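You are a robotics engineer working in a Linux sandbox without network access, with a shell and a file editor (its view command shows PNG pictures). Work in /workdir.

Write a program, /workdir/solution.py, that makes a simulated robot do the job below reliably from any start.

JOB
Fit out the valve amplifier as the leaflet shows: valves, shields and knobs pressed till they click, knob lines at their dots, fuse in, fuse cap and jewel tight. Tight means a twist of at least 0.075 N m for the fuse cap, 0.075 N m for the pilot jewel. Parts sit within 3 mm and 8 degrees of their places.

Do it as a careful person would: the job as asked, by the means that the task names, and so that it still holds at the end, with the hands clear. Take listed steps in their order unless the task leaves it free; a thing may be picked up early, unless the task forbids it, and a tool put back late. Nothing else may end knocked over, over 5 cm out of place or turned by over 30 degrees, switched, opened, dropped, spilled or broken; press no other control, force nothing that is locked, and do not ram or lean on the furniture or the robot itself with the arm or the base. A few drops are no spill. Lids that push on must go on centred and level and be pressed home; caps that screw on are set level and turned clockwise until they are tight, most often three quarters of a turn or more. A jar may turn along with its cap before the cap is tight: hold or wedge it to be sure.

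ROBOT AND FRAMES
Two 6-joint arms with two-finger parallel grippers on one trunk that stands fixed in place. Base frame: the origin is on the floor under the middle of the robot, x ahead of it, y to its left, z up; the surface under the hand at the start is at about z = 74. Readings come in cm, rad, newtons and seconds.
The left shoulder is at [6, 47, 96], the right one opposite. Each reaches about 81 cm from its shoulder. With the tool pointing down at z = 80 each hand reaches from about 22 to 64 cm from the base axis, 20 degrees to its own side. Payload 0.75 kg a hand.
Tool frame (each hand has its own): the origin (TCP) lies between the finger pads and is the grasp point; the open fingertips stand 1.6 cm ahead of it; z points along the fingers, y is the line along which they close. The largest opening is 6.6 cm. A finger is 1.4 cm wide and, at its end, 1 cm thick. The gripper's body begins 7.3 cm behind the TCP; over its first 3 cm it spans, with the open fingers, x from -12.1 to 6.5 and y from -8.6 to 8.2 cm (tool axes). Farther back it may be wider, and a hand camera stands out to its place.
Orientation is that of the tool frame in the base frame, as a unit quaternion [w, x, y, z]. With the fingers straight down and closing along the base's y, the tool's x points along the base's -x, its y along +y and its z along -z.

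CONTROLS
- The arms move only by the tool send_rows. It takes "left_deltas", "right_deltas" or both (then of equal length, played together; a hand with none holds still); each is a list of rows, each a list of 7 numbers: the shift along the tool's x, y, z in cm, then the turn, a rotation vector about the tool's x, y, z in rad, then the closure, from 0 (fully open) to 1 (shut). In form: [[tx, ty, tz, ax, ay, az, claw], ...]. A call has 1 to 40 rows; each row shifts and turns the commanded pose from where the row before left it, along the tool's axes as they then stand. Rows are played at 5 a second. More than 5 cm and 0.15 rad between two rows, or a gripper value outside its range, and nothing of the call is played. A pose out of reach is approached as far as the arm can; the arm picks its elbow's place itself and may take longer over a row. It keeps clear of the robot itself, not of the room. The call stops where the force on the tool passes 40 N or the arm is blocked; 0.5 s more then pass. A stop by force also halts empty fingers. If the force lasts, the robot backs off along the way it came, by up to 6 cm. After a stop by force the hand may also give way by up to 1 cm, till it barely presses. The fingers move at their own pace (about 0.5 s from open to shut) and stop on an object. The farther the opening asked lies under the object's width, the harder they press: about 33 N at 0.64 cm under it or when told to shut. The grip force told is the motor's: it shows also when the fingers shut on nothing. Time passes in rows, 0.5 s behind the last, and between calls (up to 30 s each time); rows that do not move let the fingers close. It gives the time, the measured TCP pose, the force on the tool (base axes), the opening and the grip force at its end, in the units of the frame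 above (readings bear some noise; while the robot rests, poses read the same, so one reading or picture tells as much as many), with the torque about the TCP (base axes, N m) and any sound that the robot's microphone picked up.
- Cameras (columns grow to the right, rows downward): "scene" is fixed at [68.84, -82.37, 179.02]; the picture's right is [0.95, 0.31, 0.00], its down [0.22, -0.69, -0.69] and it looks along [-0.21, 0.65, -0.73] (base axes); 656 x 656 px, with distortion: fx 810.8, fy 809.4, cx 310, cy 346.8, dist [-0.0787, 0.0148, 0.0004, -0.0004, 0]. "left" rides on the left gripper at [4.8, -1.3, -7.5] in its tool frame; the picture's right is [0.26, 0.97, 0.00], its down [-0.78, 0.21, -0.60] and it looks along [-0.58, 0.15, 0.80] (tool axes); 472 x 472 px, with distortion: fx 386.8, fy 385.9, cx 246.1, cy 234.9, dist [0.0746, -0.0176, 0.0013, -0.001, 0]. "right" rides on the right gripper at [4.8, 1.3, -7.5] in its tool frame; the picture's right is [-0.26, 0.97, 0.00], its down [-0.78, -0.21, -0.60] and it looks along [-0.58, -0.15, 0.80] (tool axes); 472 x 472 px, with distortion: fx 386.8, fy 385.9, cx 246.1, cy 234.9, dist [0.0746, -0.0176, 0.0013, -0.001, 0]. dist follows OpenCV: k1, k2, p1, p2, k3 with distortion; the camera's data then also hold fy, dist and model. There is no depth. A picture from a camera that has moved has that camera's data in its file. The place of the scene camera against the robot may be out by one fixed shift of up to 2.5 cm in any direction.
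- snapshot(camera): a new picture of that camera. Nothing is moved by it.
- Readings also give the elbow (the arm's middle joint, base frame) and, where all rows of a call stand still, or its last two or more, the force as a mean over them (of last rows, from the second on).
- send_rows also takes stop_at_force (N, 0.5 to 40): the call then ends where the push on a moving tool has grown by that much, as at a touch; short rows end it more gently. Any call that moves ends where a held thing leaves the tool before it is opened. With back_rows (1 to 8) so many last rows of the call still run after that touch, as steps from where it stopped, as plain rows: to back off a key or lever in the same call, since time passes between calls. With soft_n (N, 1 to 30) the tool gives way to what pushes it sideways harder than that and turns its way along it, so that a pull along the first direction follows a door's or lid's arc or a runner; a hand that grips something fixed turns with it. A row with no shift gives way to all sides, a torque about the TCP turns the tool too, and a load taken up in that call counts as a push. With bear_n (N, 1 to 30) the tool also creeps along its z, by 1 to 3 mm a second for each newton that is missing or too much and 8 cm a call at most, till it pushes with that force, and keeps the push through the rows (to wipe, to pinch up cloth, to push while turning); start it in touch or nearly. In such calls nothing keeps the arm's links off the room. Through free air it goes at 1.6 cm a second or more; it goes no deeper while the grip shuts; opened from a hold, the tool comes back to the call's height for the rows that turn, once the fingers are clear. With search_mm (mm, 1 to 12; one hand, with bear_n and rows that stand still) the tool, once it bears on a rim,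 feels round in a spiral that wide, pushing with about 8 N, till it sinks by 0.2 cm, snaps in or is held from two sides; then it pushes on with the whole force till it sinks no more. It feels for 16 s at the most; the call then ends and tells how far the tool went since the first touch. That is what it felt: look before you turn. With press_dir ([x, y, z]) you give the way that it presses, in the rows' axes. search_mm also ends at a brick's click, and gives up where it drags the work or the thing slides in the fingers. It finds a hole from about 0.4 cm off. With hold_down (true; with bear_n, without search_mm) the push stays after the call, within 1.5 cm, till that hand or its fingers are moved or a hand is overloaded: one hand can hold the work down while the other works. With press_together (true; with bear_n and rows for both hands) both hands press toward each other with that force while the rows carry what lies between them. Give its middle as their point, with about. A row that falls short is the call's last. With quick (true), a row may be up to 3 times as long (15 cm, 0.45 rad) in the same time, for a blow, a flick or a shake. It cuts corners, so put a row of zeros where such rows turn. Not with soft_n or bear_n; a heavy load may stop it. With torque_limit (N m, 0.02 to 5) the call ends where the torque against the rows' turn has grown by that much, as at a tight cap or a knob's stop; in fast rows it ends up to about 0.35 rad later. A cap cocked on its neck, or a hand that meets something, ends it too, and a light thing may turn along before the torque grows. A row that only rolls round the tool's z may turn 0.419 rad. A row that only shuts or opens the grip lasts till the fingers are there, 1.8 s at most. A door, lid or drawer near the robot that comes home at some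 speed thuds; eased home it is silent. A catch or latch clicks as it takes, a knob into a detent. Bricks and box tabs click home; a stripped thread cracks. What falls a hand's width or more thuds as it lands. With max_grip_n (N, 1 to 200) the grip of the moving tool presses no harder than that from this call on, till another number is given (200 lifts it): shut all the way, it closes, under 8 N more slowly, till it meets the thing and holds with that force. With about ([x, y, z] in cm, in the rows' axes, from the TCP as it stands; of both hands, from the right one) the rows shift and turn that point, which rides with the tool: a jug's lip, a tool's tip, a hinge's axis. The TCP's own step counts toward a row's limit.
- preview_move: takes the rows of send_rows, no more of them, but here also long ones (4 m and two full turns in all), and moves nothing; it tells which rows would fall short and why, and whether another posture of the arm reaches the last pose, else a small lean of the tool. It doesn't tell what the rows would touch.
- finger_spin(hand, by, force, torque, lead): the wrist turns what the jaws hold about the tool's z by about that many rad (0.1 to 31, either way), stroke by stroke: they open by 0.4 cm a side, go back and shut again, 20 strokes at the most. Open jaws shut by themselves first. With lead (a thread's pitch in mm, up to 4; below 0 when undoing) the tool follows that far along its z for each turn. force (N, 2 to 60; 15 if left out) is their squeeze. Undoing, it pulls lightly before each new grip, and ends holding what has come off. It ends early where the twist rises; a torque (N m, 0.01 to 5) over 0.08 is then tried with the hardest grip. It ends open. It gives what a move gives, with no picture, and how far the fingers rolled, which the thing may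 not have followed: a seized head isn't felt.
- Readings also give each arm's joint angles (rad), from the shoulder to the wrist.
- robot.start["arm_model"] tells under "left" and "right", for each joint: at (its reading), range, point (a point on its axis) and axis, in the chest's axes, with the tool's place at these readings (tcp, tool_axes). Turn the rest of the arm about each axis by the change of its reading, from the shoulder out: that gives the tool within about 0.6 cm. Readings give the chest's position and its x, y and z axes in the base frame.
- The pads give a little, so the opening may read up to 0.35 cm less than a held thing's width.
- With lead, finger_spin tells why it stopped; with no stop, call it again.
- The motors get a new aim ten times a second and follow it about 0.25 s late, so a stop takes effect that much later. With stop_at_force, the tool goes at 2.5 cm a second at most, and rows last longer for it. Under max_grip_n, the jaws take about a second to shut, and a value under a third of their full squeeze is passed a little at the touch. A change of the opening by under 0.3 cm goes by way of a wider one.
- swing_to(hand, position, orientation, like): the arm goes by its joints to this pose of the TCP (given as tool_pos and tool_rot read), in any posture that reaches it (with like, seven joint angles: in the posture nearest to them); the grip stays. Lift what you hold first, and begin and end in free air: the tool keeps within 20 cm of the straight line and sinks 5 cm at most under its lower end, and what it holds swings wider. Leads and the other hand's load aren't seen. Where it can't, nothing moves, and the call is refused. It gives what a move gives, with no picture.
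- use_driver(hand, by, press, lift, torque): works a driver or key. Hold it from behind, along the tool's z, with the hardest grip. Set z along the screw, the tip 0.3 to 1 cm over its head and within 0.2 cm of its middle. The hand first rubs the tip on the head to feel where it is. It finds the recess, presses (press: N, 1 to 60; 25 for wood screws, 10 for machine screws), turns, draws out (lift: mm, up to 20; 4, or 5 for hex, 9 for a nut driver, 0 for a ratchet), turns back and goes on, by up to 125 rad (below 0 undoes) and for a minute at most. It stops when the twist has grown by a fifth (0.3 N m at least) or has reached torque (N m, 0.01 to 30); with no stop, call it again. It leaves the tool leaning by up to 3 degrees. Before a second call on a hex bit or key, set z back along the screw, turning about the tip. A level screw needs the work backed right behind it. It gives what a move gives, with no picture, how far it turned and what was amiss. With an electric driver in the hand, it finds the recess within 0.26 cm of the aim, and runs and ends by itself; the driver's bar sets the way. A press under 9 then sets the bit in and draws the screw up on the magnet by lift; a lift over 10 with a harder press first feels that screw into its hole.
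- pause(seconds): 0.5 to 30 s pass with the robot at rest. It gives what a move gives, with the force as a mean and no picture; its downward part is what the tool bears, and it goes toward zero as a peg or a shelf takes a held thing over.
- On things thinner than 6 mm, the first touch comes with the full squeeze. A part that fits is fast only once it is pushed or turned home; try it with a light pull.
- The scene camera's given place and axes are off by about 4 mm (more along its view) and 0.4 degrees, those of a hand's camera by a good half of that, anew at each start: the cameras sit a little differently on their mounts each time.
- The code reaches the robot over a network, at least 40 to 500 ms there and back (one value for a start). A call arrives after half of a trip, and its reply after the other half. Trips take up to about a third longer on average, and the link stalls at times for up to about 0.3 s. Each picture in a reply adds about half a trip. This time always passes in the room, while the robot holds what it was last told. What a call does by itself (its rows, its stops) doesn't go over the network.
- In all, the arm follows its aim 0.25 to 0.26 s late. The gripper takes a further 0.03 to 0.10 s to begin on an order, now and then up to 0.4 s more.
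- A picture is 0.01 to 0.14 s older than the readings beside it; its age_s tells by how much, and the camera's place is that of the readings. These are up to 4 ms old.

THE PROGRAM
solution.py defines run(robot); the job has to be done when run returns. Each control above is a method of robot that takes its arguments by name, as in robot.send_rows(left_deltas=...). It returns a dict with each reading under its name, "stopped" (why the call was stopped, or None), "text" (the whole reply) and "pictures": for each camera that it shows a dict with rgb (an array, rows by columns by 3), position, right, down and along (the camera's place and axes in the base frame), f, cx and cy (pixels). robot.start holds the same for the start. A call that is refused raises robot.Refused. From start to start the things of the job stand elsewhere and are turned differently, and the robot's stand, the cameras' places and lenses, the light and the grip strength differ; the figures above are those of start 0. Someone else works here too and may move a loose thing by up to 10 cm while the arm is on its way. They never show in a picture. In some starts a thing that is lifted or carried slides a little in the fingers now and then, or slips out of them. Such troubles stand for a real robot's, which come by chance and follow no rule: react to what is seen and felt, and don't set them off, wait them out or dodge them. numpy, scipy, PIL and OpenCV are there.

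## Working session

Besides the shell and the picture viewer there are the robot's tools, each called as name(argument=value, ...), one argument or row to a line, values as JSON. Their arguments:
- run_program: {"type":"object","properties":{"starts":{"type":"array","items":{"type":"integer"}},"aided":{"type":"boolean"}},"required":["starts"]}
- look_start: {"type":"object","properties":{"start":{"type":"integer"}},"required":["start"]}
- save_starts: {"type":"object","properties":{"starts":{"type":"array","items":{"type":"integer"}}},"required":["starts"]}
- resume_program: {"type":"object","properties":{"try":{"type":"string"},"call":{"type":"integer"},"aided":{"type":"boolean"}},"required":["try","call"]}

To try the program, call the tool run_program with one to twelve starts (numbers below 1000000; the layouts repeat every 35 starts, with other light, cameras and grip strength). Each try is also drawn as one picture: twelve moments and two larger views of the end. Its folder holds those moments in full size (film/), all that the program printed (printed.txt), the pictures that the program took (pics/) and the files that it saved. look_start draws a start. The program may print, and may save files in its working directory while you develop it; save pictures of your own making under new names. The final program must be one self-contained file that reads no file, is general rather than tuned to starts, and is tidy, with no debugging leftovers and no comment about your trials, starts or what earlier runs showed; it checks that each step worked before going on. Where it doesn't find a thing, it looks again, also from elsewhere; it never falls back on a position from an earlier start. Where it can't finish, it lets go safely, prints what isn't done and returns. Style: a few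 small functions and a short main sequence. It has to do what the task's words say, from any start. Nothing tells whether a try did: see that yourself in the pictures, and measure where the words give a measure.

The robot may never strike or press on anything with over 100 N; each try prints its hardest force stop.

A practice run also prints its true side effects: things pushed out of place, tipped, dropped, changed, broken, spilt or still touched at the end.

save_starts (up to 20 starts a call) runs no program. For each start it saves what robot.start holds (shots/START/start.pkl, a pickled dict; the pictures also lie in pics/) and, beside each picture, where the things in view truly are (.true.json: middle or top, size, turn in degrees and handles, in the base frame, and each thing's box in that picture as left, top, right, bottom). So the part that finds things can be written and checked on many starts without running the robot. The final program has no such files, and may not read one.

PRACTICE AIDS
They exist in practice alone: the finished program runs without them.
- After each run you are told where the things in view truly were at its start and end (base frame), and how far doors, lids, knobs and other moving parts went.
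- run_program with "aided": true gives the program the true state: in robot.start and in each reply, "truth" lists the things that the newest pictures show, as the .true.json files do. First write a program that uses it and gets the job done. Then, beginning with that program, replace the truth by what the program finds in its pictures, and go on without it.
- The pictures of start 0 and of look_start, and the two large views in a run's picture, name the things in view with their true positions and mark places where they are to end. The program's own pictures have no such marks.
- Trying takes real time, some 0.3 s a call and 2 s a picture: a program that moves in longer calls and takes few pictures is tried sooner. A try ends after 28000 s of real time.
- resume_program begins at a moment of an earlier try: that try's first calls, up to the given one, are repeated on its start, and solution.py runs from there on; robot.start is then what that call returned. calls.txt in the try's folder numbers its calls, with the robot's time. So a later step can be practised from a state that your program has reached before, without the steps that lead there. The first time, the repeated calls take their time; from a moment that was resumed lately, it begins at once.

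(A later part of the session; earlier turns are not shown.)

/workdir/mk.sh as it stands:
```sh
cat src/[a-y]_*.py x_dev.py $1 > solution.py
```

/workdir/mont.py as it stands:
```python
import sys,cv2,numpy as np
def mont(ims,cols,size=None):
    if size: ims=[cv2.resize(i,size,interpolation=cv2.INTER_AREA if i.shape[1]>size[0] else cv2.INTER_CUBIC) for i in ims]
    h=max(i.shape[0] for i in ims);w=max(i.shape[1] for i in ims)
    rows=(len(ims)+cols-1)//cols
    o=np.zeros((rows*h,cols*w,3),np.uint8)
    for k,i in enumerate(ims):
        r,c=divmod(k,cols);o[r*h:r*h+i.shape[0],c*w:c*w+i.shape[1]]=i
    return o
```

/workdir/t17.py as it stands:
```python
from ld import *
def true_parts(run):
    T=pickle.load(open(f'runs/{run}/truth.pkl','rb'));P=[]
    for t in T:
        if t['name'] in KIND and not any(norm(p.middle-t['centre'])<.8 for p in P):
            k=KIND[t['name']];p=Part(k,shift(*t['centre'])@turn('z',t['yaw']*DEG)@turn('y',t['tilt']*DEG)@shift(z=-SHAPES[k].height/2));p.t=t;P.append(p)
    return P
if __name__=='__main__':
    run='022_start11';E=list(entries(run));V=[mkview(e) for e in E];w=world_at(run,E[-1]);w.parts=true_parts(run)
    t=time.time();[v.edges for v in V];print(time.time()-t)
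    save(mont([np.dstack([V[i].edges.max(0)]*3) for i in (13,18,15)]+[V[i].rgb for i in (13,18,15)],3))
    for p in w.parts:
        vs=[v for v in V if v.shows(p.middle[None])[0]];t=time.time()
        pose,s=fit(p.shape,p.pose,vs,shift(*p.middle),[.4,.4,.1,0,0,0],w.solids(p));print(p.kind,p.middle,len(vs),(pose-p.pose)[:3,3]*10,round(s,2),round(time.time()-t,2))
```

```bash
cd /workdir && cat x_dev.py; ls; cat t26.py t27.py t22.py; cat pv.py lg.sh; cat e14.py
```

```text
import pickle,time,os
np.set_printoptions(linewidth=220,suppress=True,precision=2)
_f=None
def LOG(*a):
    global _f
    _f=_f or open('log.txt','w');print('[%d %.0fs]'%(W.n,time.process_time()),*a,file=_f,flush=True)
class W:
    n=0;T={};pics=0;last=None;world=None
    def __init__(s,r): s.r=r;s.start=r.start;s.Refused=r.Refused;s.note(r.start);pickle.dump(r.start,open('start.pkl','wb'))
    def note(s,r):
        if r.get('truth'): W.last=r['truth']
        for t in r.get('truth',[]): W.T[(t['name'],tuple(t['centre']))]=t
    def __getattr__(s,k):
        f=getattr(s.r,k)
        def g(**kw):
            r=f(**kw);W.n+=1;s.note(r)
            if r.get('stopped'): LOG('STOP',r['stopped'][:200])
            if r.get('heard'): LOG('HEARD',r['heard'])
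            return r
        return g
def note_picture(a,picture,view,tag=''):
    w=W.world
    with open('pics.pk','ab') as f: pickle.dump(dict(tag=tag,h=a.hand,pic={**picture,'rgb':cv2.imencode('.png',picture['rgb'])[1]},pose=view.pose,q=view.q,x=a.rig.x.copy(),eye=view.eye,opening=a.opening,truth=W.last,n=W.n,labels=view.labels,
        held=a.part and (a.part.kind,a.hold),parts=[(p.kind,p.pose,p.seated) for p in w.parts],rack=w.rack,leaflet=w.leaflet),f)
    LOG('pic',W.pics,a.hand,view.pose[:3,3].round(0),a.q.round(1),view.labels,getattr(view,'shot',np.zeros(0)).round(1));W.pics+=1
def truth(name,near=None):
    c=[t for t in W.T.values() if name in t['name']]
    return min(c,key=lambda t:norm(np.array(t['centre'][:2])-near[:2])) if near is not None else c
def now(name,near):
    c=[t for t in W.last or [] if name in t['name']]
    return min(c,key=lambda t:norm(np.array(t['centre'])-near)) if c else None
def dump(): pickle.dump(list(W.T.values()),open('truth.pkl','wb'))
D0.pkl
an1.py
an2.py
an3.py
an4.py
cam.py
e10.py
e11.py
e12.py
e13.py
e14.py
e2.py
e3.py
e4.py
e5.py
e6.py
e7.py
e8.py
e9.py
kin.py
lay.py
ld.py
lg.sh
mk.sh
mk1.py
mk2.py
mock.py
model0.pkl
mont.py
ob.pkl
pics
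pv.py
runs
shots
show.py
solution.py
src
src_old
start0
t1.py
t10.py
t11.py
t12.py
t13.py
t14.py
t15.py
t16.py
t17.py
t18.py
t19.py
t2.py
t20.py
t21.py
t22.py
t23.py
t24.py
t25.py
t26.py
t27.py
t28.py
t3.py
t4.py
t5.py
t6.py
t7.py
t8.py
t9.py
truth.py
v
x_dev.py
x_dev_old.py
from t22 import *
for run in sorted(glob.glob('runs/02[23]_*'))[int(sys.argv[1])::2]:
    run=run[5:];e=list(entries(run))[-1];w=world_at(run,e);*P,w.rack,w.leaflet=pickle.load(open(f'runs/{run}/found.pkl','rb'));w.parts=[Part(*p) for p in P];out=[];t=time.time()
    def LOG(*a): global last;last=a
    globals()['LOG']=LOG;plan.__globals__['LOG']=LOG
    for seat in SEATS:
        c=[p for p in w.parts if p.kind==seat.kind and not p.seated]
        p=min(c,key=lambda p:min(grasp_costs(w,a,p,p.pose,all_holds(p.kind)).min() for a in w.arms.values()))
        try: plan(w,p,seat);out.append('%s%s %.1f '%(p.kind[:3],{1:'',0:'L',-1:'I'}[round(p.pose[2,2])],last[2])+'>'.join('%s%d%s'%(l[0],l[1],'L' if l[4]==0 else '') for l in last[3]))
        except Trouble: out.append(p.kind+' FAIL%s'%place(inv(w.rack),p.middle[None])[0].round(1))
        p.pose=w.seat(seat);p.seated=True
    print(run[4:],'%.0fs'%(time.time()-t),' | '.join(out))
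from t22 import *
def load(run):
    e=list(entries(run))[-1];w=world_at(run,e);*P,w.rack,w.leaflet=pickle.load(open(f'runs/{run}/found.pkl','rb'));w.parts=[Part(*p) for p in P];return w
def table(w,p,pose,seated=False):
    H=all_holds(p.kind)
    for a in w.arms.values():
        for ex in (0,1):
            c=grasp_costs(w,a,p,pose,H,ex,seated).min(-1).reshape(-1,48)
            print('  ',a.hand[0],ex,' | '.join(' '.join('%d'%(-180+7.5*i) for i in np.flatnonzero(r<np.inf)) if ex else '%d'%(r<np.inf).sum() for r in c),'min %.1f'%c.min(),end='')
        print()
if __name__=='__main__':
  for run,xy in (('023_start14',(6.5,21.4)),('023_start20',(12.7,10.4)),('023_start20',(1.9,21.4)),('023_start4',(15.3,7.5)),('022_start11',(9.6,25.9)),('023_start16',(10,21.9)),('023_start23',(-9.8,21.2)),('023_start7',(9.3,21.4)),('023_start14',(12.3,-13.1)),('023_start27',(1.4,-20))):
    w=load(run);p=min(w.parts,key=lambda p:norm(place(inv(w.rack),p.middle[None])[0,:2]-xy))
    order=[s.kind for s in SEATS];w.parts=[q for q in w.parts if order.index(q.kind)>=order.index(p.kind)]
    print(run,p.kind,p.middle,p.pose[:3,2],[round(norm((p.middle-shoulder(h))[:2])) for h in SIDE]);table(w,p,p.pose)
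    seat=[s for s in SEATS if s.kind==p.kind][0];print('  seat');table(w,p,w.seat(seat),True)
from t18 import *
def setup2(run):
    w,V=setup(run);T=pickle.load(open(f'runs/{run}/truth.pkl','rb'));ch=[t for t in T if 'chassis' in t['name']][0]
    G=w.rig.chassis()@inv(shift(*ch['centre'])@turn('z',ch['yaw']*DEG))
    for p in w.parts: p.pose=G@p.pose
    true=w.parts;w.parts=[];find_furniture(w,V);return w,V,true
if __name__=='__main__':
    run=sys.argv[1];w,V,true=setup2(run);t=time.time();tiles=busy_tiles(w,V,[(-27,21),(-21,29)]);print(len(tiles),sum(len(t[0]) for t in tiles),time.time()-t)
    im=np.zeros((560,640,3),np.uint8)
    px=lambda P:(place(inv(w.rack),P)[:,:2]*[10,-10]+[320,310]).astype(int)
    for s,_ in tiles:
        for u in px(s): cv2.circle(im,tuple(map(int,u)),1,(150,150,150))
    for p in true: cv2.circle(im,tuple(map(int,px(p.middle[None])[0])),5,(0,255,0))
    save(mont([im,np.pad(V[14].rgb*(0.4+.6*V[14].busy[...,None]),((0,88),(0,168),(0,0))).astype(np.uint8)],2))
    for k,tilt,yaws in [(k,0,[0]) for k in SHAPES]+[('knob',180,[0]),('knob',90,np.arange(0,360,20)),('power',90,np.arange(0,360,10))]:
        t=time.time();F=sorted(sum([sweep(SHAPES[k],resting(k,tilt,y*DEG),tiles) for y in yaws],[]),key=lambda f:-f[0]);out=[];P=[]
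        for s,pose in F:
            p=Part(k,pose)
            if any(norm(p.middle-q.middle)<1.8 for q in P): continue
            P.append(p);n=min(true,key=lambda q:norm((q.middle-p.middle)[:2]));d=norm((n.middle-p.middle)[:2]);out.append('%.2f %s'%(s,n.kind[:3]+'%.1f'%d if d<1.5 else '-'))
            if len(P)>7: break
        print(k,tilt,'%.1fs'%(time.time()-t),' | '.join(out))
from ld import *
E=list(entries(sys.argv[1]));sel=eval(sys.argv[2]) if sys.argv[2] else range(len(E));sz=int(sys.argv[3]);ims=[]
for i in sel:
    v=mkview(E[i]);e=E[i];sh=[]
    if len(sys.argv)>5:
        sh=[(SHAPES[k],p) for k,p,s in e['parts'] if not(e['held'] and 0)]
        if e['held']: sh=[(SHAPES[e['held'][0]],v.pose@inv(v.eye)@e['held'][1],(255,0,255))]
    ims.append(label(cv2.resize(draw(v,sh),(sz,sz),interpolation=cv2.INTER_AREA),f"{i}{v.hand[0]}"))
save(mont(ims,int(sys.argv[4])))
cut -c1-${2:-230} runs/$1/log.txt | sed 's/\. / /g; s/  */ /g; s/\[ /[/g' | grep -v "${3:-\] pic }"
def run(robot):
    robot=W(robot);W.world=world=World(robot)
    try:
        views=find_chassis(world);ch=truth('chassis')[0];LOG('chassis',world.rig.x[24:26],world.rig.x[26]/DEG,ch['centre'],ch['yaw'])
        f=truth('glass fuse');f=f[0]['centre'] if f else [46.7,4]
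        world.rack=shift(f[0],f[1],RACK_TOP)@turn('z',-45*DEG)@shift(0,2.4)
        for k in range(3):
          for x,y in ((12,17),(-3,20),(-13,10),(0,3),(-12,-8),(3,-14)):
            X=(world.rack@shift(x,y,1))[:3,3];seen=[v for v in views if v.shows(X+np.array([[3,3,0],[-3,3,0],[3,-3,0],[-3,-3,0]])).all() and norm(v.pose[:3,3]-X)<40]
            if len(seen)<k+2 or k==0: views+=filter(None,[look_at(world,X,28,seen)])
            else: LOG('skip',x,y,len(seen))
    finally: dump()
```

View /workdir/start0/pics/000_scene.png

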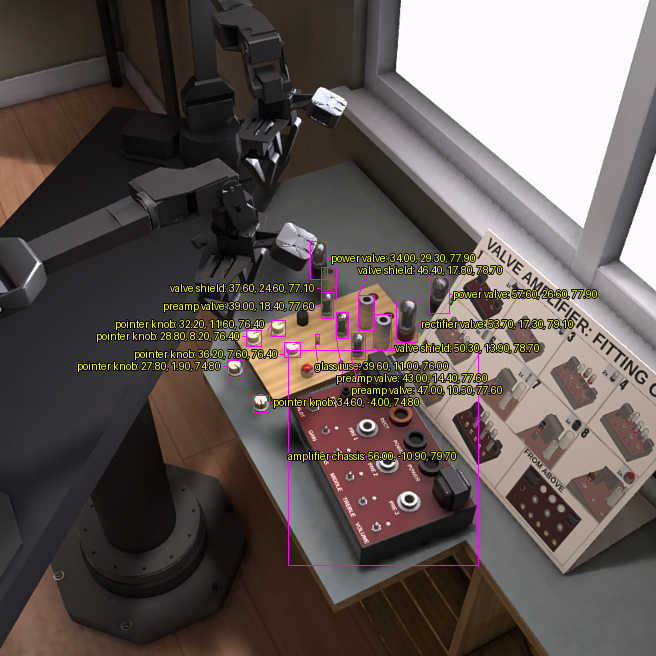

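```bash
cd /workdir && ls runs | tail -40 | tr '\n' ' '; echo; cat e13.py; cat ld.py; cat t18.py | head -30; cat lay.py | head -20
```

```text
003_start14 004_start0 005_start0 006_start0 007_start0 007_start11 008_start11 008_start14 008_start16 008_start20 009_start1 010_start1 011_start1 012_start1 013_start1 014_start1 015_start1 016_start1 017_start1 018_start1 019_start1 020_start1 021_start1 021_start11 022_start1 022_start11 023_start14 023_start16 023_start20 023_start23 023_start27 023_start34 023_start4 023_start7 
def run(robot):
    global PAD
    robot=W(robot);rig,L,R,d=restore(robot,'/workdir/runs/009_start1/a.ck');rec=[]
    C=lambda x,y,z=0:place(rig.chassis(),[[x,y,z]])[0]
    def screw(name,c,H,site,own):
        global PAD
        c=np.array(c);goto(R,lean('right',[c[0],c[1],92],0));snap(R,'pre',None);LOG(tr(name,c))
        PAD=shift(0.1,0,1.);P=ppick(R,[c[0],c[1],c[2]+1.1],0,2.1);hold=inv(P)@shift(*c);S=C(*site)
        T=lean('right',[42,-10,95],0,-60);goto(R,T);X=(T@hold)[:3,3]
        V=aimcam('left',X+[2,15,-4],X+[0,0,1])
        if V is not None: goto(L,V);snap(L,'obs',None);park(L)
        T,hold=xabove(R,name,hold,c,H,S,.5);lower2(R,T,hold,3,9);snap(R,'on',None);LOG(tr(name,S),S)
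        if not own:
          for k in range(4):
            r=robot.finger_spin(hand='right',by=3.2,torque=.1,lead=1.);R.note(r);R.aim=R.q;LOG(r['text'][:420]);st(R,'spun',T);snap(R,'spun',None);LOG(tr(name,S))
        else:
          for s in range(4):
            for k in range(12):
                R.send([R.aim+[0,0,0,0,0,.13],R.aim+[0,0,0,0,0,.26]],1);r=R.reply
                LOG(s,k,((R.pose@hold)[:3,3]-S).round(2)*10,'lag',((R.aim-R.q)*1e3).round(0),'T',r['right_wrist_torque'][2],r.get('heard',''))
                if R.aim[5]>2.6 or (R.aim-R.q)[5]>.02: break
            snap(R,'spun',None);LOG(tr(name,S))
            if (R.aim-R.q)[5]>.02: break
            R.grip(1-3/6.6);R.send(list(np.linspace(R.aim,R.aim-[0,0,0,0,0,3],25)[1:]));R.grip(1)
        R.claw=1-3.1/6.6;xrelease(R,2.3);snap(R,'after',None)
    try:
        attempt(screw,'jewel',[40.15,-10.5,75.6],2,(-11.2,-5.75,1.5),0)
        attempt(screw,'fuse cap',[33,5.5,74],2.2,(-11,-.4,2.15),1)
    finally: dump()
import glob,pickle,sys,time,os
for f in sorted(glob.glob('/workdir/src/[a-y]_*.py')): exec(compile(open(f).read(),f,'exec'))
np.set_printoptions(linewidth=200,suppress=True,precision=2)
from mont import mont
def LOG(*a): print(*a)
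def save(im,n='z'): cv2.imwrite(f'/workdir/v/{n}.png',np.clip(im,0,255).astype(np.uint8)[...,::-1] if im.ndim==3 else np.clip(im,0,255).astype(np.uint8))
KIND={'rectifier valve':'rectifier','power valve':'power','preamp valve':'preamp','valve shield':'shield','glass fuse':'fuse','fuse cap':'cap','pilot jewel':'jewel','pointer knob':'knob'}
def entries(run):
    with open(glob.glob(f'/workdir/runs/{run}*/pics.pk')[0] if '_' not in run else f'/workdir/runs/{run}/pics.pk','rb') as f:
        while 1:
            try: yield pickle.load(f)
            except Exception: return
def mkview(e):
    v=View({**e['pic'],'rgb':cv2.imdecode(e['pic']['rgb'],1)},e['pose']);v.e=e;v.hand,v.q,v.eye,v.opening,v.labels=e['h'],e['q'],e['eye'],e['opening'],e['labels'];return v
class Stub:
    def __init__(s,run): s.start=pickle.load(open(f'/workdir/runs/{run}/start.pkl','rb'))
def world_at(run,e):
    w=World(Stub(run));w.rig.x=e['x'].copy();w.rack,w.leaflet=e['rack'],e['leaflet']
    for k,p,s in e['parts']: w.parts.append(Part(k,p));w.parts[-1].seated=s
    return w
def draw(v,shapes,k=1,solids=None):
    im=cv2.resize(v.rgb,None,fx=k,fy=k,interpolation=cv2.INTER_CUBIC)
    for s,p,*c in shapes:
        P=s.edges(p,v.pose[:3,3])[0];ok=v.shows(P) if solids is None else in_sight(v,P,solids)
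        for u,o in zip((v.pixels(P)+.5)*k-.5,ok):
            if abs(u).max()<3000: cv2.circle(im,(int(u[0]*16),int(u[1]*16)),12,(c[0] if c else (0,255,0)) if o else (0,90,255),-1,cv2.LINE_AA,4)
    return im
def crop(v,c,half,out=280,shapes=(),img=None):
    uv=v.pixels(np.array([c]))[0];r=half*v.lens[0,0]/norm(v.pose[:3,3]-c);k=out/2/r
    im=cv2.warpAffine(np.float32(v.rgb if img is None else img),np.array([[k,0,out/2-k*uv[0]],[0,k,out/2-k*uv[1]]]),(out,out),flags=cv2.INTER_CUBIC)
    im=np.clip(im*(240/max(30,np.percentile(im,99.5))),0,255).astype(np.uint8)
    if im.ndim==2: im=np.dstack([im]*3)
    for s,p,*col in shapes:
        P=s.edges(p,v.pose[:3,3])[0]
        for u,o in zip((v.pixels(P)-uv)*k+out/2,v.shows(P)):
            if abs(u).max()<3000: cv2.circle(im,(int(u[0]*16),int(u[1]*16)),14,(col[0] if col else (0,255,0)) if o else (0,90,255),-1,cv2.LINE_AA,4)
    return im
def label(im,t): im=np.ascontiguousarray(im);cv2.putText(im,str(t),(4,16),0,.5,(255,255,0),1,cv2.LINE_AA);return im
from t17 import *
def setup(run):
    E=list(entries(run));V=[mkview(e) for e in E];w=world_at(run,E[-1]);w.parts=true_parts(run)
    for v in V: v.eye=w.rig.eye(v.hand);v.pose=w.rig.tool(v.hand,v.q)@v.eye
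    return w,V
def section(items,R,H,H0=-.3,d=.025):
    r,h=np.meshgrid(np.arange(0,R,d),np.arange(H0,H,d));a=b=0*r;n=m=1e-3+0*r
    for pose,vs,shape,sol in items:
        for v in vs:
            eye=v.pose[:3,3];e=place(inv(pose),[eye])[0];out=np.hypot(*e[:2]);F=pose@turn('z',np.arctan2(e[1],e[0]));wt=(25/norm(e))**2
            if not in_sight(v,place(pose,[[0,0,H/2]]),sol)[0]: continue
            for ang in np.arange(-80,81,20)*DEG if e[2]>0 else []:
                P=place(F,np.stack([r*np.cos(ang),r*np.sin(ang),h],-1).reshape(-1,3));uv,_,way=v.across(P,np.tile(F[:3,:3]@[-np.sin(ang),np.cos(ang),0],(len(P),1)))
                a=a+wt*map_coordinates(v.edges,[way,uv[:,1],uv[:,0]],np.float32,order=1).reshape(r.shape);n=n+wt
            if out>6:
              for s in (1,-1):
                c=r/out;P=place(F,np.stack([r*c,s*r*np.sqrt(1-c*c),h],-1).reshape(-1,3));uv,_,way=v.across(P,np.tile(F[:3,2],(len(P),1)))
                b=b+wt*map_coordinates(v.edges,[way,uv[:,1],uv[:,0]],np.float32,order=1).reshape(r.shape);m=m+wt
    im=np.dstack([a/n*2.2,b/m*1.5,b/m*1.5])[::-1];k=2 if H>4 else 4;im=np.clip(cv2.resize(im,None,fx=k,fy=k),0,255).astype(np.uint8);S=k/d
    for y in np.arange(0,H,.5): cv2.putText(im,'%.1f'%y,(0,int(len(im)-(y-H0)*S+3)),0,.35,(255,255,0));cv2.line(im,(25,int(len(im)-(y-H0)*S)),(32,int(len(im)-(y-H0)*S)),(255,255,0))
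    for x in np.arange(.5,R,.5): cv2.line(im,(int(x*S),0),(int(x*S),12),(255,255,0))
    if items[0][2] is not None:
        for x,y in items[0][2].profile: cv2.circle(im,(int(x*S+k/2),int(len(im)-(y-H0)*S-k/2)),2,(255,255,255),-1)
    return im
if __name__=='__main__':
    I={}
    for run in ('022_start11','022_start1'):
        w,V=setup(run);f=[p for p in w.parts if p.kind=='fuse'][0];F=shift(*f.middle[:2],75.6)@turn('z',-45*DEG)
        w.parts.append(Part('jewel',F@shift(5.65,-4.8)))
        if not any(p.kind=='cap' for p in w.parts): w.parts.append(Part('cap',F@shift(-5.65,0) if run[-2:]=='11' else shift(33,5.5,74)))
from truth import *
from cam import rzm
for s in range(35):
    T=things(s)
    ch=[t for t in T if 'chassis' in t['name']][0]
    f=[t for t in T if 'glass fuse' in t['name']]
    o=[]
    for t in T:
        if 'chassis' in t['name']: continue
        if t['foot_top_z'][0]<74.2 or t.get('tilt'):
            o.append('%s(%.0f,%.0f%s)'%(t['name'].split()[0][:4] if 'valve'!=t['name'].split()[0] else 'shld',t['centre'][0],t['centre'][1],(' T%d y%d'%(t['tilt'],t['yaw']) if t.get('tilt') else '')))
    print(s,len(T),'ch',ch['centre'][:2],ch['yaw'],'f',f[0]['centre'][:2] if f else None,' '.join(o))
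print(T[0]);print([t for t in T if t.get('tilt')])
```

```bash
cd /workdir && export OMP_NUM_THREADS=1; sh mk.sh e14.py; (timeout 500 python t26.py 0 > /tmp/a0.txt 2>&1 &  timeout 500 python t26.py 1 > /tmp/a1.txt 2>&1; wait); cat /tmp/a0.txt /tmp/a1.txt
```

```text
start1 19s rec 6.4 l30>r15 | pow 6.3 l0>r30 | pow 4.5 r38 | pre 3.0 r15 | pre 2.9 r15 | pre 3.0 r15 | shi 4.3 r38 | shi 3.3 r22 | shi 3.4 r22 | fus 3.6 r0 | cap 5.0 r22 | jew 3.7 r0 | kno 3.4 r0 | kno 3.4 r0 | kno 3.8 r0 | kno 3.8 r0 | knoL 16.4 r-98L>l-90L>r-45
start14 17s rectifier FAIL[ 6.5 21.4 -0.3] | pow 6.4 l0>r30 | pow 4.9 r38 | pre 3.0 r15 | pre 2.9 r8 | pre 2.9 r15 | shi 3.6 r30 | shi 3.3 r22 | shi 3.3 r22 | fus 3.6 r0 | cap 4.1 r30 | jew 3.6 r0 | knoL 15.0 r-90L>r52>r0 | kno 3.4 r0 | kno 3.6 r0 | knoL 17.3 r-112L>l52>r0 | knob FAIL[ 12.3 -13.1  -0.7]
start20 9s rectifier FAIL[12.7 10.4  3. ] | powL 9.7 l128L>r-45 | power FAIL[ 1.9 21.4 -0.2] | pre 3.2 r22 | pre 3.2 r22 | pre 3.7 r30 | shi 4.3 r38 | shi 4.2 r38 | shi 5.1 r-38 | fus 3.7 r8 | cap 3.9 r30 | jew 3.6 r0 | kno 3.4 r0 | kno 3.5 r0 | kno 3.5 r0 | kno 3.5 r0 | knob FAIL[  4.7 -19.4  -0.7]
start27 14s rec 6.6 r52 | pow 6.4 l0>r30 | powL 10.2 l-105L>r-52 | pre 3.4 r22 | pre 3.2 r22 | pre 3.5 r22 | shi 5.1 r45 | shi 4.3 r38 | shi 5.1 r-38 | fus 3.7 r8 | cap 4.0 r30 | jew 3.5 r0 | kno 3.3 r0 | kno 3.4 r0 | kno 4.0 r8 | knoL 12.2 r-90L>r-45 | knob FAIL[  1.4 -20.   -0.7]
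start4 17s rec 9.8 l-45>r38 | pow 8.6 l30>r45 | powL 10.0 l128L>r52 | pre 4.3 r38 | pre 4.1 r38 | pre 4.2 r38 | shi 5.7 l0>r22 | shi 5.8 l8>r22 | shield FAIL[15.3  7.5  1.6] | fus 4.6 r22 | cap 3.9 r30 | jew 3.4 r8 | kno 3.7 r15 | kno 3.3 r8 | kno 3.5 r8 | kno 3.7 r8 | kno 4.1 r15
start11 21s rec 9.8 l38>r52 | pow 11.2 l0>r60 | power FAIL[ 9.6 25.9  2.4] | pre 6.7 l0>r38 | pre 6.9 l0>r38 | pre 7.9 l15>r45 | shi 6.7 l0>r38 | shi 7.1 l0>r38 | shi 8.0 l15>r45 | fus 5.9 l38 | cap 8.0 l0>r38 | jew 4.9 r22 | kno 5.1 r15 | kno 5.3 r22 | kno 6.3 r30 | kno 6.6 r30 | knob FAIL[ -3.9 -17.7  -0.7]
start16 20s rectifier FAIL[10.  21.9  0.1] | pow 7.4 l0>r-38 | powL 12.7 l-90L>l52>r38 | pre 6.3 l-8>r30 | pre 4.7 r-38 | pre 5.5 r45 | shi 5.7 l0>r15 | shi 5.9 l0>r22 | shi 6.2 l15>r22 | fus 4.7 r22 | cap 4.0 r30 | jew 4.1 r8 | kno 3.2 r0 | kno 4.8 r22 | kno 3.3 r0 | kno 4.4 r15 | kno 4.1 r8
start23 23s rec 5.5 l45 | pow 8.3 l22>r-45 | power FAIL[-9.8 21.2  0. ] | pre 6.3 l-15>r22 | pre 5.0 r45 | pre 6.5 r-45 | shi 6.4 l-45 | shi 6.3 l22>r22 | shi 6.7 l22>r30 | fus 5.0 r30 | cap 5.1 r38 | jew 4.1 r15 | kno 8.1 l-15>r0 | kno 4.4 r15 | kno 3.8 r8 | kno 4.4 r8 | knoL 18.0 l-112L>r52>r15
start34 20s rec 5.3 l45 | powL 10.1 l68L>r52 | pow 12.2 l60L>r52 | pre 6.1 l0>r22 | pre 4.9 r45 | pre 4.8 r-38 | shi 6.9 l-52 | shi 6.5 l0>r-22 | shi 6.5 l0>r30 | fus 4.9 l22 | cap 5.2 r38 | jew 4.2 r15 | kno 3.6 r8 | knoL 15.4 r-90L>r52>r8 | kno 4.4 r15 | kno 5.0 r22 | kno 4.5 r15
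start7 14s rectifier FAIL[ 9.3 21.4 -0.1] | pow 7.0 l0>r38 | pow 7.9 l15>r38 | pre 5.7 l0>r22 | pre 4.2 r38 | pre 6.2 r52 | shi 5.8 l0>r22 | shi 5.8 l8>r22 | shi 6.3 l22>r22 | fus 4.6 r22 | cap 4.2 r30 | jew 4.4 r-8 | kno 3.9 r8 | kno 3.5 r0 | kno 6.0 r-30 | kno 3.6 r0 | kno 4.8 r15
```

```bash
cd /workdir && cat e12.py; grep -n "def lower2" -A32 x_dev_old.py; grep -n "def xrelease" -A14 x_dev_old.py;  grep -n "def xabove" -A18 x_dev_old.py; grep -n "def ppick" -A14 x_dev_old.py
```

```text
def run(robot):
    robot=W(robot);rig,L,R,d=restore(robot,'/workdir/runs/009_start1/a.ck');rec=[]
    try:
        C=lambda x,y,z=0:place(rig.chassis(),[[x,y,z]])[0]
        if 0:
         for X,dist,t,r in ((C(-11,-3,1),13,10,0),(C(-9,-4,1),13,10,80),(C(-2,-5,1),12,15,-60),(C(8,-5,1),13,10,40)): goto(R,viewpose('right',X,dist,t,r));snap(R,'site')
        for name,near,below,tilt,w,site in [('power',[49.8,7.1,78.4],2.2,36,3.2,(.8,5.8,1.22)),('preamp',[47,-3.7,77.6],1.6,24,2.1,(-4.2,.2,.97)),('shield',[50.3,-.3,78.7],1.,26,2.7,(-4.2,.2,1.)),('glass fuse',[39.6,-3.1,76],.5,0,.6,(-11,-.4,2.15)),('knob',[36.2,-6.5,76.4],.65,0,1.8,(-1.7,-5.8,1.1))]:
            goto(R,lean('right',[44,-10,96],tilt));snap(R,'pre',None)
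            t=now(name,np.array(near));t=t if t and norm(np.array(t['centre'])-near)<1 else truth(name,np.array(near));c=np.array(t['centre']);foot,top=t['foot_top_z'];LOG(name,c,foot,top)
            P=ppick(R,[c[0],c[1],top-below],tilt,w);hold=inv(P)@shift(c[0],c[1],foot)
            if name in('glass fuse','knob'):
                T=lean('right',[42,-10,95],0,-60);goto(R,T);X=(T@hold)[:3,3]
                V=aimcam('left',X+[2,14,-1],X+[0,0,1])
                if V is not None: goto(L,V);snap(L,'obs');park(L)
            S=C(*site);d=S-shoulder('right');e=c-shoulder('right')
            F=shift(*S)@turn('z',-3*DEG if name=='knob' else np.arctan2(d[1],d[0])-np.arctan2(e[1],e[0]));T=F@inv(hold);up=5.5 if name=='shield' else .4
            goto(R,shift(z=up+3)@T);line(R,shift(z=up)@T);snap(R,'above')
            t=now(name,S+[0,0,up+(top-foot)/2]);mine=(R.pose@hold@shift(z=(top-foot)/2))[:3,3];LOG('truth',t['centre'],t['tilt'],'mine',mine)
            if norm(mine-t['centre'])<.6: hold=inv(R.pose)@shift(*(t['centre']-mine))@R.pose@hold;T=F@inv(hold)
            if name=='shield': R.settle(shift(z=up)@T);line(R,shift(z=2)@T);up=.4
            R.settle(shift(z=up)@T,.06,8);st(R,'above',T)
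            checkpoint(name.split()[-1],G=T,S=S,hold=hold)
            lower(R,T,hold,rec);snap(R,'in');LOG(tr(name,S),S);xrelease(R,w)
        checkpoint('end')
    finally: dump();pickle.dump(rec,open('rec.pkl','wb'))
131:def lower2(a,T,hold,fmax=18,deep=-.25):
132-    foot=lambda:(a.pose@hold)[:3,3]-(T@hold)[:3,3]
133-    f=0;base=a.lag[1]*[0,1,0,0,0,0]+(a.aim-a.q)*[1,0,1,1,1,1]*.5;extra=np.zeros(6);h=a.hand
134-    for k in range(30):
135-        z=(a.pose@PAD)[2,3];dz=z-(T@PAD)[2,3]
136-        if foot()[2]>0 : extra+=.6*(a.joints(shift(z=dz)@T)-a.q)
137-        q=a.joints(shift(z=dz-.25)@T)
138-        a.send([q+base+extra+load(a,q,f)],1);r=a.reply
139-        LOG(' f',f,(foot()*10).round(1),'rot',(T[:3,:3]@gap(T,a.pose)[3:]/DEG).round(1),'F',np.array(r[h+'_contact_force']).round(),'lag',((a.aim-a.q)*1e3).round(0),r.get('heard',''))
140-        if r.get('heard') or r['stopped']: break
141-        if z-(a.pose@PAD)[2,3]<.1: f+=3
142-        if f>fmax or (f>6 and foot()[2]>deep): break
143-    a.send([a.q+base],1)
144-def attempt(f,*a):
145-    try: f(*a)
146-    except Exception as e:
147-        import traceback;LOG('EXC',traceback.format_exc()[-300:])
89:def xrelease(a,w,up=7):
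90-    a.grip(1-(w+.8)/6.6);P=a.pose;line(a,shift(z=up)@P)
91-PAD=shift(.37,0,1.0)
92-def ppick(a,c,tilt,width,roll=0,swing=0,up=9,yaw=None):
93-    G=lean(a.hand,c,tilt,roll,swing)@inv(PAD);assert okq(a.hand,G,59.8),'reach'
94-    a.claw=1-(width+1.)/6.6;goto(a,shift(z=up+3)@G);line(a,shift(z=3)@G);a.settle(shift(z=3)@G,.15);line(a,G);a.settle(G);a.grip(1);st(a,'gripped',G);P=a.pose
95-    line(a,shift(z=2)@P);line(a,shift(z=up)@P);return P
96-STIFF=np.array([43,265,227,10,37,10.4])
97-def load(a,q,f):
98-    P=forward(a.hand,q+np.r_[np.zeros((1,6)),np.eye(6)*1e-5])@PAD
99-    return -(P[1:,2,3]-P[0,2,3])/1e-5/100*f/STIFF
100-def lower(a,T,hold,rec,fmax=30,rim=-.2):
101-    foot=lambda:(a.pose@hold)[:3,3]-(T@hold)[:3,3]
102-    f=0;base=a.lag[1]*[0,1,0,0,0,0]+(a.aim-a.q)*[1,0,1,1,1,1]*.5;extra=np.zeros(6);h=a.hand
103-    for k in range(30):
124:def xabove(R,name,hold,c,H,S,up=.4,yaw=None):
125-    d=S-shoulder('right');e=c-shoulder('right')
126-    F=shift(*S)@turn('z',np.arctan2(d[1],d[0])-np.arctan2(e[1],e[0]) if yaw is None else yaw);T=F@inv(hold)
127-    goto(R,shift(z=up+3)@T);line(R,shift(z=up)@T);snap(R,'above')
128-    t=now(name,S+[0,0,up+H/2]);mine=(R.pose@hold@shift(z=H/2))[:3,3];LOG('truth',t and (t['centre'],t['tilt']),'mine',mine)
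129-    if t and norm(mine-t['centre'])<.6: hold=inv(R.pose)@shift(*(t['centre']-mine))@R.pose@hold;T=F@inv(hold)
130-    R.settle(shift(z=up)@T,.06,8);st(R,'above',T);return T,hold
131-def lower2(a,T,hold,fmax=18,deep=-.25):
132-    foot=lambda:(a.pose@hold)[:3,3]-(T@hold)[:3,3]
133-    f=0;base=a.lag[1]*[0,1,0,0,0,0]+(a.aim-a.q)*[1,0,1,1,1,1]*.5;extra=np.zeros(6);h=a.hand
134-    for k in range(30):
135-        z=(a.pose@PAD)[2,3];dz=z-(T@PAD)[2,3]
136-        if foot()[2]>0 : extra+=.6*(a.joints(shift(z=dz)@T)-a.q)
137-        q=a.joints(shift(z=dz-.25)@T)
138-        a.send([q+base+extra+load(a,q,f)],1);r=a.reply
139-        LOG(' f',f,(foot()*10).round(1),'rot',(T[:3,:3]@gap(T,a.pose)[3:]/DEG).round(1),'F',np.array(r[h+'_contact_force']).round(),'lag',((a.aim-a.q)*1e3).round(0),r.get('heard',''))
140-        if r.get('heard') or r['stopped']: break
141-        if z-(a.pose@PAD)[2,3]<.1: f+=3
142-        if f>fmax or (f>6 and foot()[2]>deep): break
92:def ppick(a,c,tilt,width,roll=0,swing=0,up=9,yaw=None):
93-    G=lean(a.hand,c,tilt,roll,swing)@inv(PAD);assert okq(a.hand,G,59.8),'reach'
94-    a.claw=1-(width+1.)/6.6;goto(a,shift(z=up+3)@G);line(a,shift(z=3)@G);a.settle(shift(z=3)@G,.15);line(a,G);a.settle(G);a.grip(1);st(a,'gripped',G);P=a.pose
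95-    line(a,shift(z=2)@P);line(a,shift(z=up)@P);return P
96-STIFF=np.array([43,265,227,10,37,10.4])
97-def load(a,q,f):
98-    P=forward(a.hand,q+np.r_[np.zeros((1,6)),np.eye(6)*1e-5])@PAD
99-    return -(P[1:,2,3]-P[0,2,3])/1e-5/100*f/STIFF
100-def lower(a,T,hold,rec,fmax=30,rim=-.2):
101-    foot=lambda:(a.pose@hold)[:3,3]-(T@hold)[:3,3]
102-    f=0;base=a.lag[1]*[0,1,0,0,0,0]+(a.aim-a.q)*[1,0,1,1,1,1]*.5;extra=np.zeros(6);h=a.hand
103-    for k in range(30):
104-        z=(a.pose@PAD)[2,3];dz=z-(T@PAD)[2,3]
105-        extra+=.6*(a.joints(shift(z=dz)@T)-a.q)
106-        q=a.joints(shift(z=dz-.25)@T)
```

```bash
cd /workdir && ls runs/02[01]_start1 runs/019_start1; for r in 019_start1 020_start1; do echo == $r; cut -c1-200 runs/$r/log.txt | tail -45; done
```

```text
runs/019_start1:
calls.txt
film
film.png
log.txt
pics
pics.pkl
printed.txt
solution.py

runs/020_start1:
calls.txt
film
film.png
log.txt
pics
pics.pkl
printed.txt
solution.py

runs/021_start1:
calls.txt
film
film.png
pics
printed.txt
solution.py
start.pkl
truth.pkl
== 019_start1
[67] pic 0 jewel 0 
[69] pic 1 jewel 0 
[71] pic 2 pre 0 
[73] pic 3 pre2 0 
[73] EXC r,.9,0,2.1,shift(0.1,0,1.));S=C(*site)
             ~~~~~~^^^^^^^^^^^^^^^^^^^^^^^^^^^^^^^^^^^^^^
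  File "solution.py", line 506, in xfetch
    c=np.array(t['centre']);foot,top=t['foot_top_z'];LOG(name,c,foot,top,t['size'])
               ~^^^^^^^^^^
TypeError: 'NoneType' object is not subscriptable

[75] pic 4 fuse cap 0 
[77] pic 5 fuse cap 0 
[79] pic 6 pre 0 
[81] pic 7 pre2 0 
[81] EXC r,.9,0,2.1,shift(0.1,0,1.));S=C(*site)
             ~~~~~~^^^^^^^^^^^^^^^^^^^^^^^^^^^^^^^^^^^^^^
  File "solution.py", line 506, in xfetch
    c=np.array(t['centre']);foot,top=t['foot_top_z'];LOG(name,c,foot,top,t['size'])
               ~^^^^^^^^^^
TypeError: 'NoneType' object is not subscriptable

[83] pic 8 pre 0 
[83] knob [36.2 -6.5 76.4] 75.6 77.3 [2.2, 2.2, 1.7]
[95] gripped p [-0.11 -0.67  0.79] [-0.33 -0.07 -0.21] F [ 7.8 11.  -0.1] T [ 0.03  0.02 -0.03] o 2.03 32.9 lag [  2. -37.  10.  10.  -2.  -7.]
[100] pic 9 above 3 [ 0.23 -0.49  0.24  0.11  0.27  0.  ]
[100] truth ([51.1, -26.0, 82.3], 1) mine [ 51.07 -25.9   82.29]
[108] above p [-0.6   1.34  3.76] [0.05 0.1  0.12] F [ 4.   1.6 -3.2] T [-0.07  0.07  0.02] o 2.03 33.0 lag [  1. -35.   9.  -1.  -3.   3.]
[109]  f 0 [0.7 2.5 1.7] rot [ 0.3 -0.1 -0.2] F [-8. -3.  3.] lag [-3.  3. 10. -6. -1. -2.] 
[110]  f 0 [-0.3  1.5 -0. ] rot [ 0.1  0.3 -0. ] F [-0.  1.  4.] lag [ -4.   1.  16.  -7. -10.  -2.] 
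[111]  f 0 [ 0.2  1.1 -0.4] rot [ 0.1  0.1 -0. ] F [ 0. -0.  6.] lag [ -3.   4.  15.  -6. -10.  -2.] 
[112]  f 3 [-0.9  0.1 -4.4] rot [-0.1  0.4 -0.1] F [0. 0. 4.] lag [-2.  3. 16. -5. -8. -2.] 
[113]  f 3 [-0.8  0.1 -8.3] rot [-0.1  0.4 -0.1] F [2. 1. 4.] lag [-2.  3. 17. -5. -9. -2.] 
[114] EXTRA {'heard': 'snap'}
[114]  f 3 [-0.2  0.2 -9.8] rot [-0.   0.3 -0.1] F [2. 1. 9.] lag [ -2.   7.  19.  -6. -12.  -1.] snap
[116] pic 10 on 0 
[116] ([50.9, -26.0, 80.7], 0, -9.0, [79.8, 81.5]) [ 50.96 -26.03  80.8 ]
[117] twist p [ 0.11  0.17 -9.72] [ 0.01  0.33 -3.92] F [-5.1 -4.1  4. ] T [-0.15  0.15  0.06] o 2.03 32.9 lag [ 1.  5.  6. -1. -2.  5.]
[118] twist p [ 0.31  0.17 -9.72] [ 0.05  0.31 -7.99] F [-1.2 -0.9  2.3] T [-0.17  0.13  0.11] o 2.03 32.7 lag [ 1.  4.  6. -2. -2.  5.]
[119] twist p [ 0.41  0.27 -9.51] [  0.08   0.14 -11.89] F [-1.6 -1.6  4. ] T [-0.2   0.22  0.13] o 2.01 32.4 lag [ 1.  6.  4. -0.  1.  6.]
[120] twist p [ 0.71  0.27 -9.61] [  0.11   0.12 -15.9 ] F [4.3 1.8 7.5] T [-0.21  0.28  0.05] o 2.01 33.1 lag [ 1.  5.  5. -1.  1.  6.]
[121] pic 11 on 0 
[121] ([50.9, -26.0, 80.7], 0, -25.0, [79.8, 81.5]) [ 50.96 -26.03  80.8 ]
== 020_start1
[111] None
[112] STOP the jaws are shut, and hold nothing
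[112] EXTRA {'fingers rolled': 0.0, 'strokes': 0}
[112] time: 158.7
left_tool_pos: [26.9, 32.34, 104.5]
left_tool_rot: [0.023, 0.926, 0.375, -0.028]
left_contact_force: [3.3, -2.5, 1.3]
left_mean force: [3.33, -2.24, -0.02]
left_wrist_torque: [-0.04, -0.05, -0.02]
left_opening: 6.6
left_grip_force: 0.0
left_joint angles: [0.557, -0.344, 0.0, 1.976, 0.07, 1.506, -1.822]
left_elbow: [2.33, 49.59, 126.34]
right_tool_pos: [44.9, -18.92, 82.21]
right_tool_rot: [-0.004, -0.29, 
[112] spun p [  1.85   1.01 -10.02] [ 0.19 -0.06 -0.05] F [-0.1  0.3  6.4] T [-0.16  0.04  0.02] o 0.0 26.0 lag [0. 0. 0. 0. 0. 0.]
[113] pic 6 spun 0 
[113] None
[114] STOP the jaws are shut, and hold nothing
[114] EXTRA {'fingers rolled': 0.0, 'strokes': 0}
[114] time: 160.9
left_tool_pos: [26.93, 32.34, 104.54]
left_tool_rot: [0.023, 0.926, 0.375, -0.028]
left_contact_force: [3.2, -2.1, -0.3]
left_mean force: [3.11, -2.0, -0.23]
left_wrist_torque: [-0.04, -0.01, -0.01]
left_opening: 6.6
left_grip_force: 0.0
left_joint angles: [0.557, -0.346, 0.0, 1.976, 0.07, 1.506, -1.822]
left_elbow: [1.98, 49.26, 126.16]
right_tool_pos: [44.9, -18.92, 82.21]
right_tool_rot: [-0.004, -0.29
[114] spun p [  1.85   1.01 -10.02] [ 0.19 -0.06 -0.05] F [0.6 0.9 5.2] T [-0.14  0.09  0.07] o 0.0 25.5 lag [0. 0. 0. 0. 0. 0.]
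[115] pic 7 spun 0 
[115] None
[118] pic 8 after 0 
[120] pic 9 pre 0 
[120] None
[120] EXC )@shift(*c);S=C(*site)
                          ~~~~~^^^^^^^^^^^^^^^^^^^^^^^^^^^^^^
  File "solution.py", line 479, in ppick
    G=lean(a.hand,c,tilt,roll,swing)@inv(PAD);assert okq(a.hand,G,59.8),'reach'
                                                     ~~~^^^^^^^^^^^^^^^
AssertionError: reach
```

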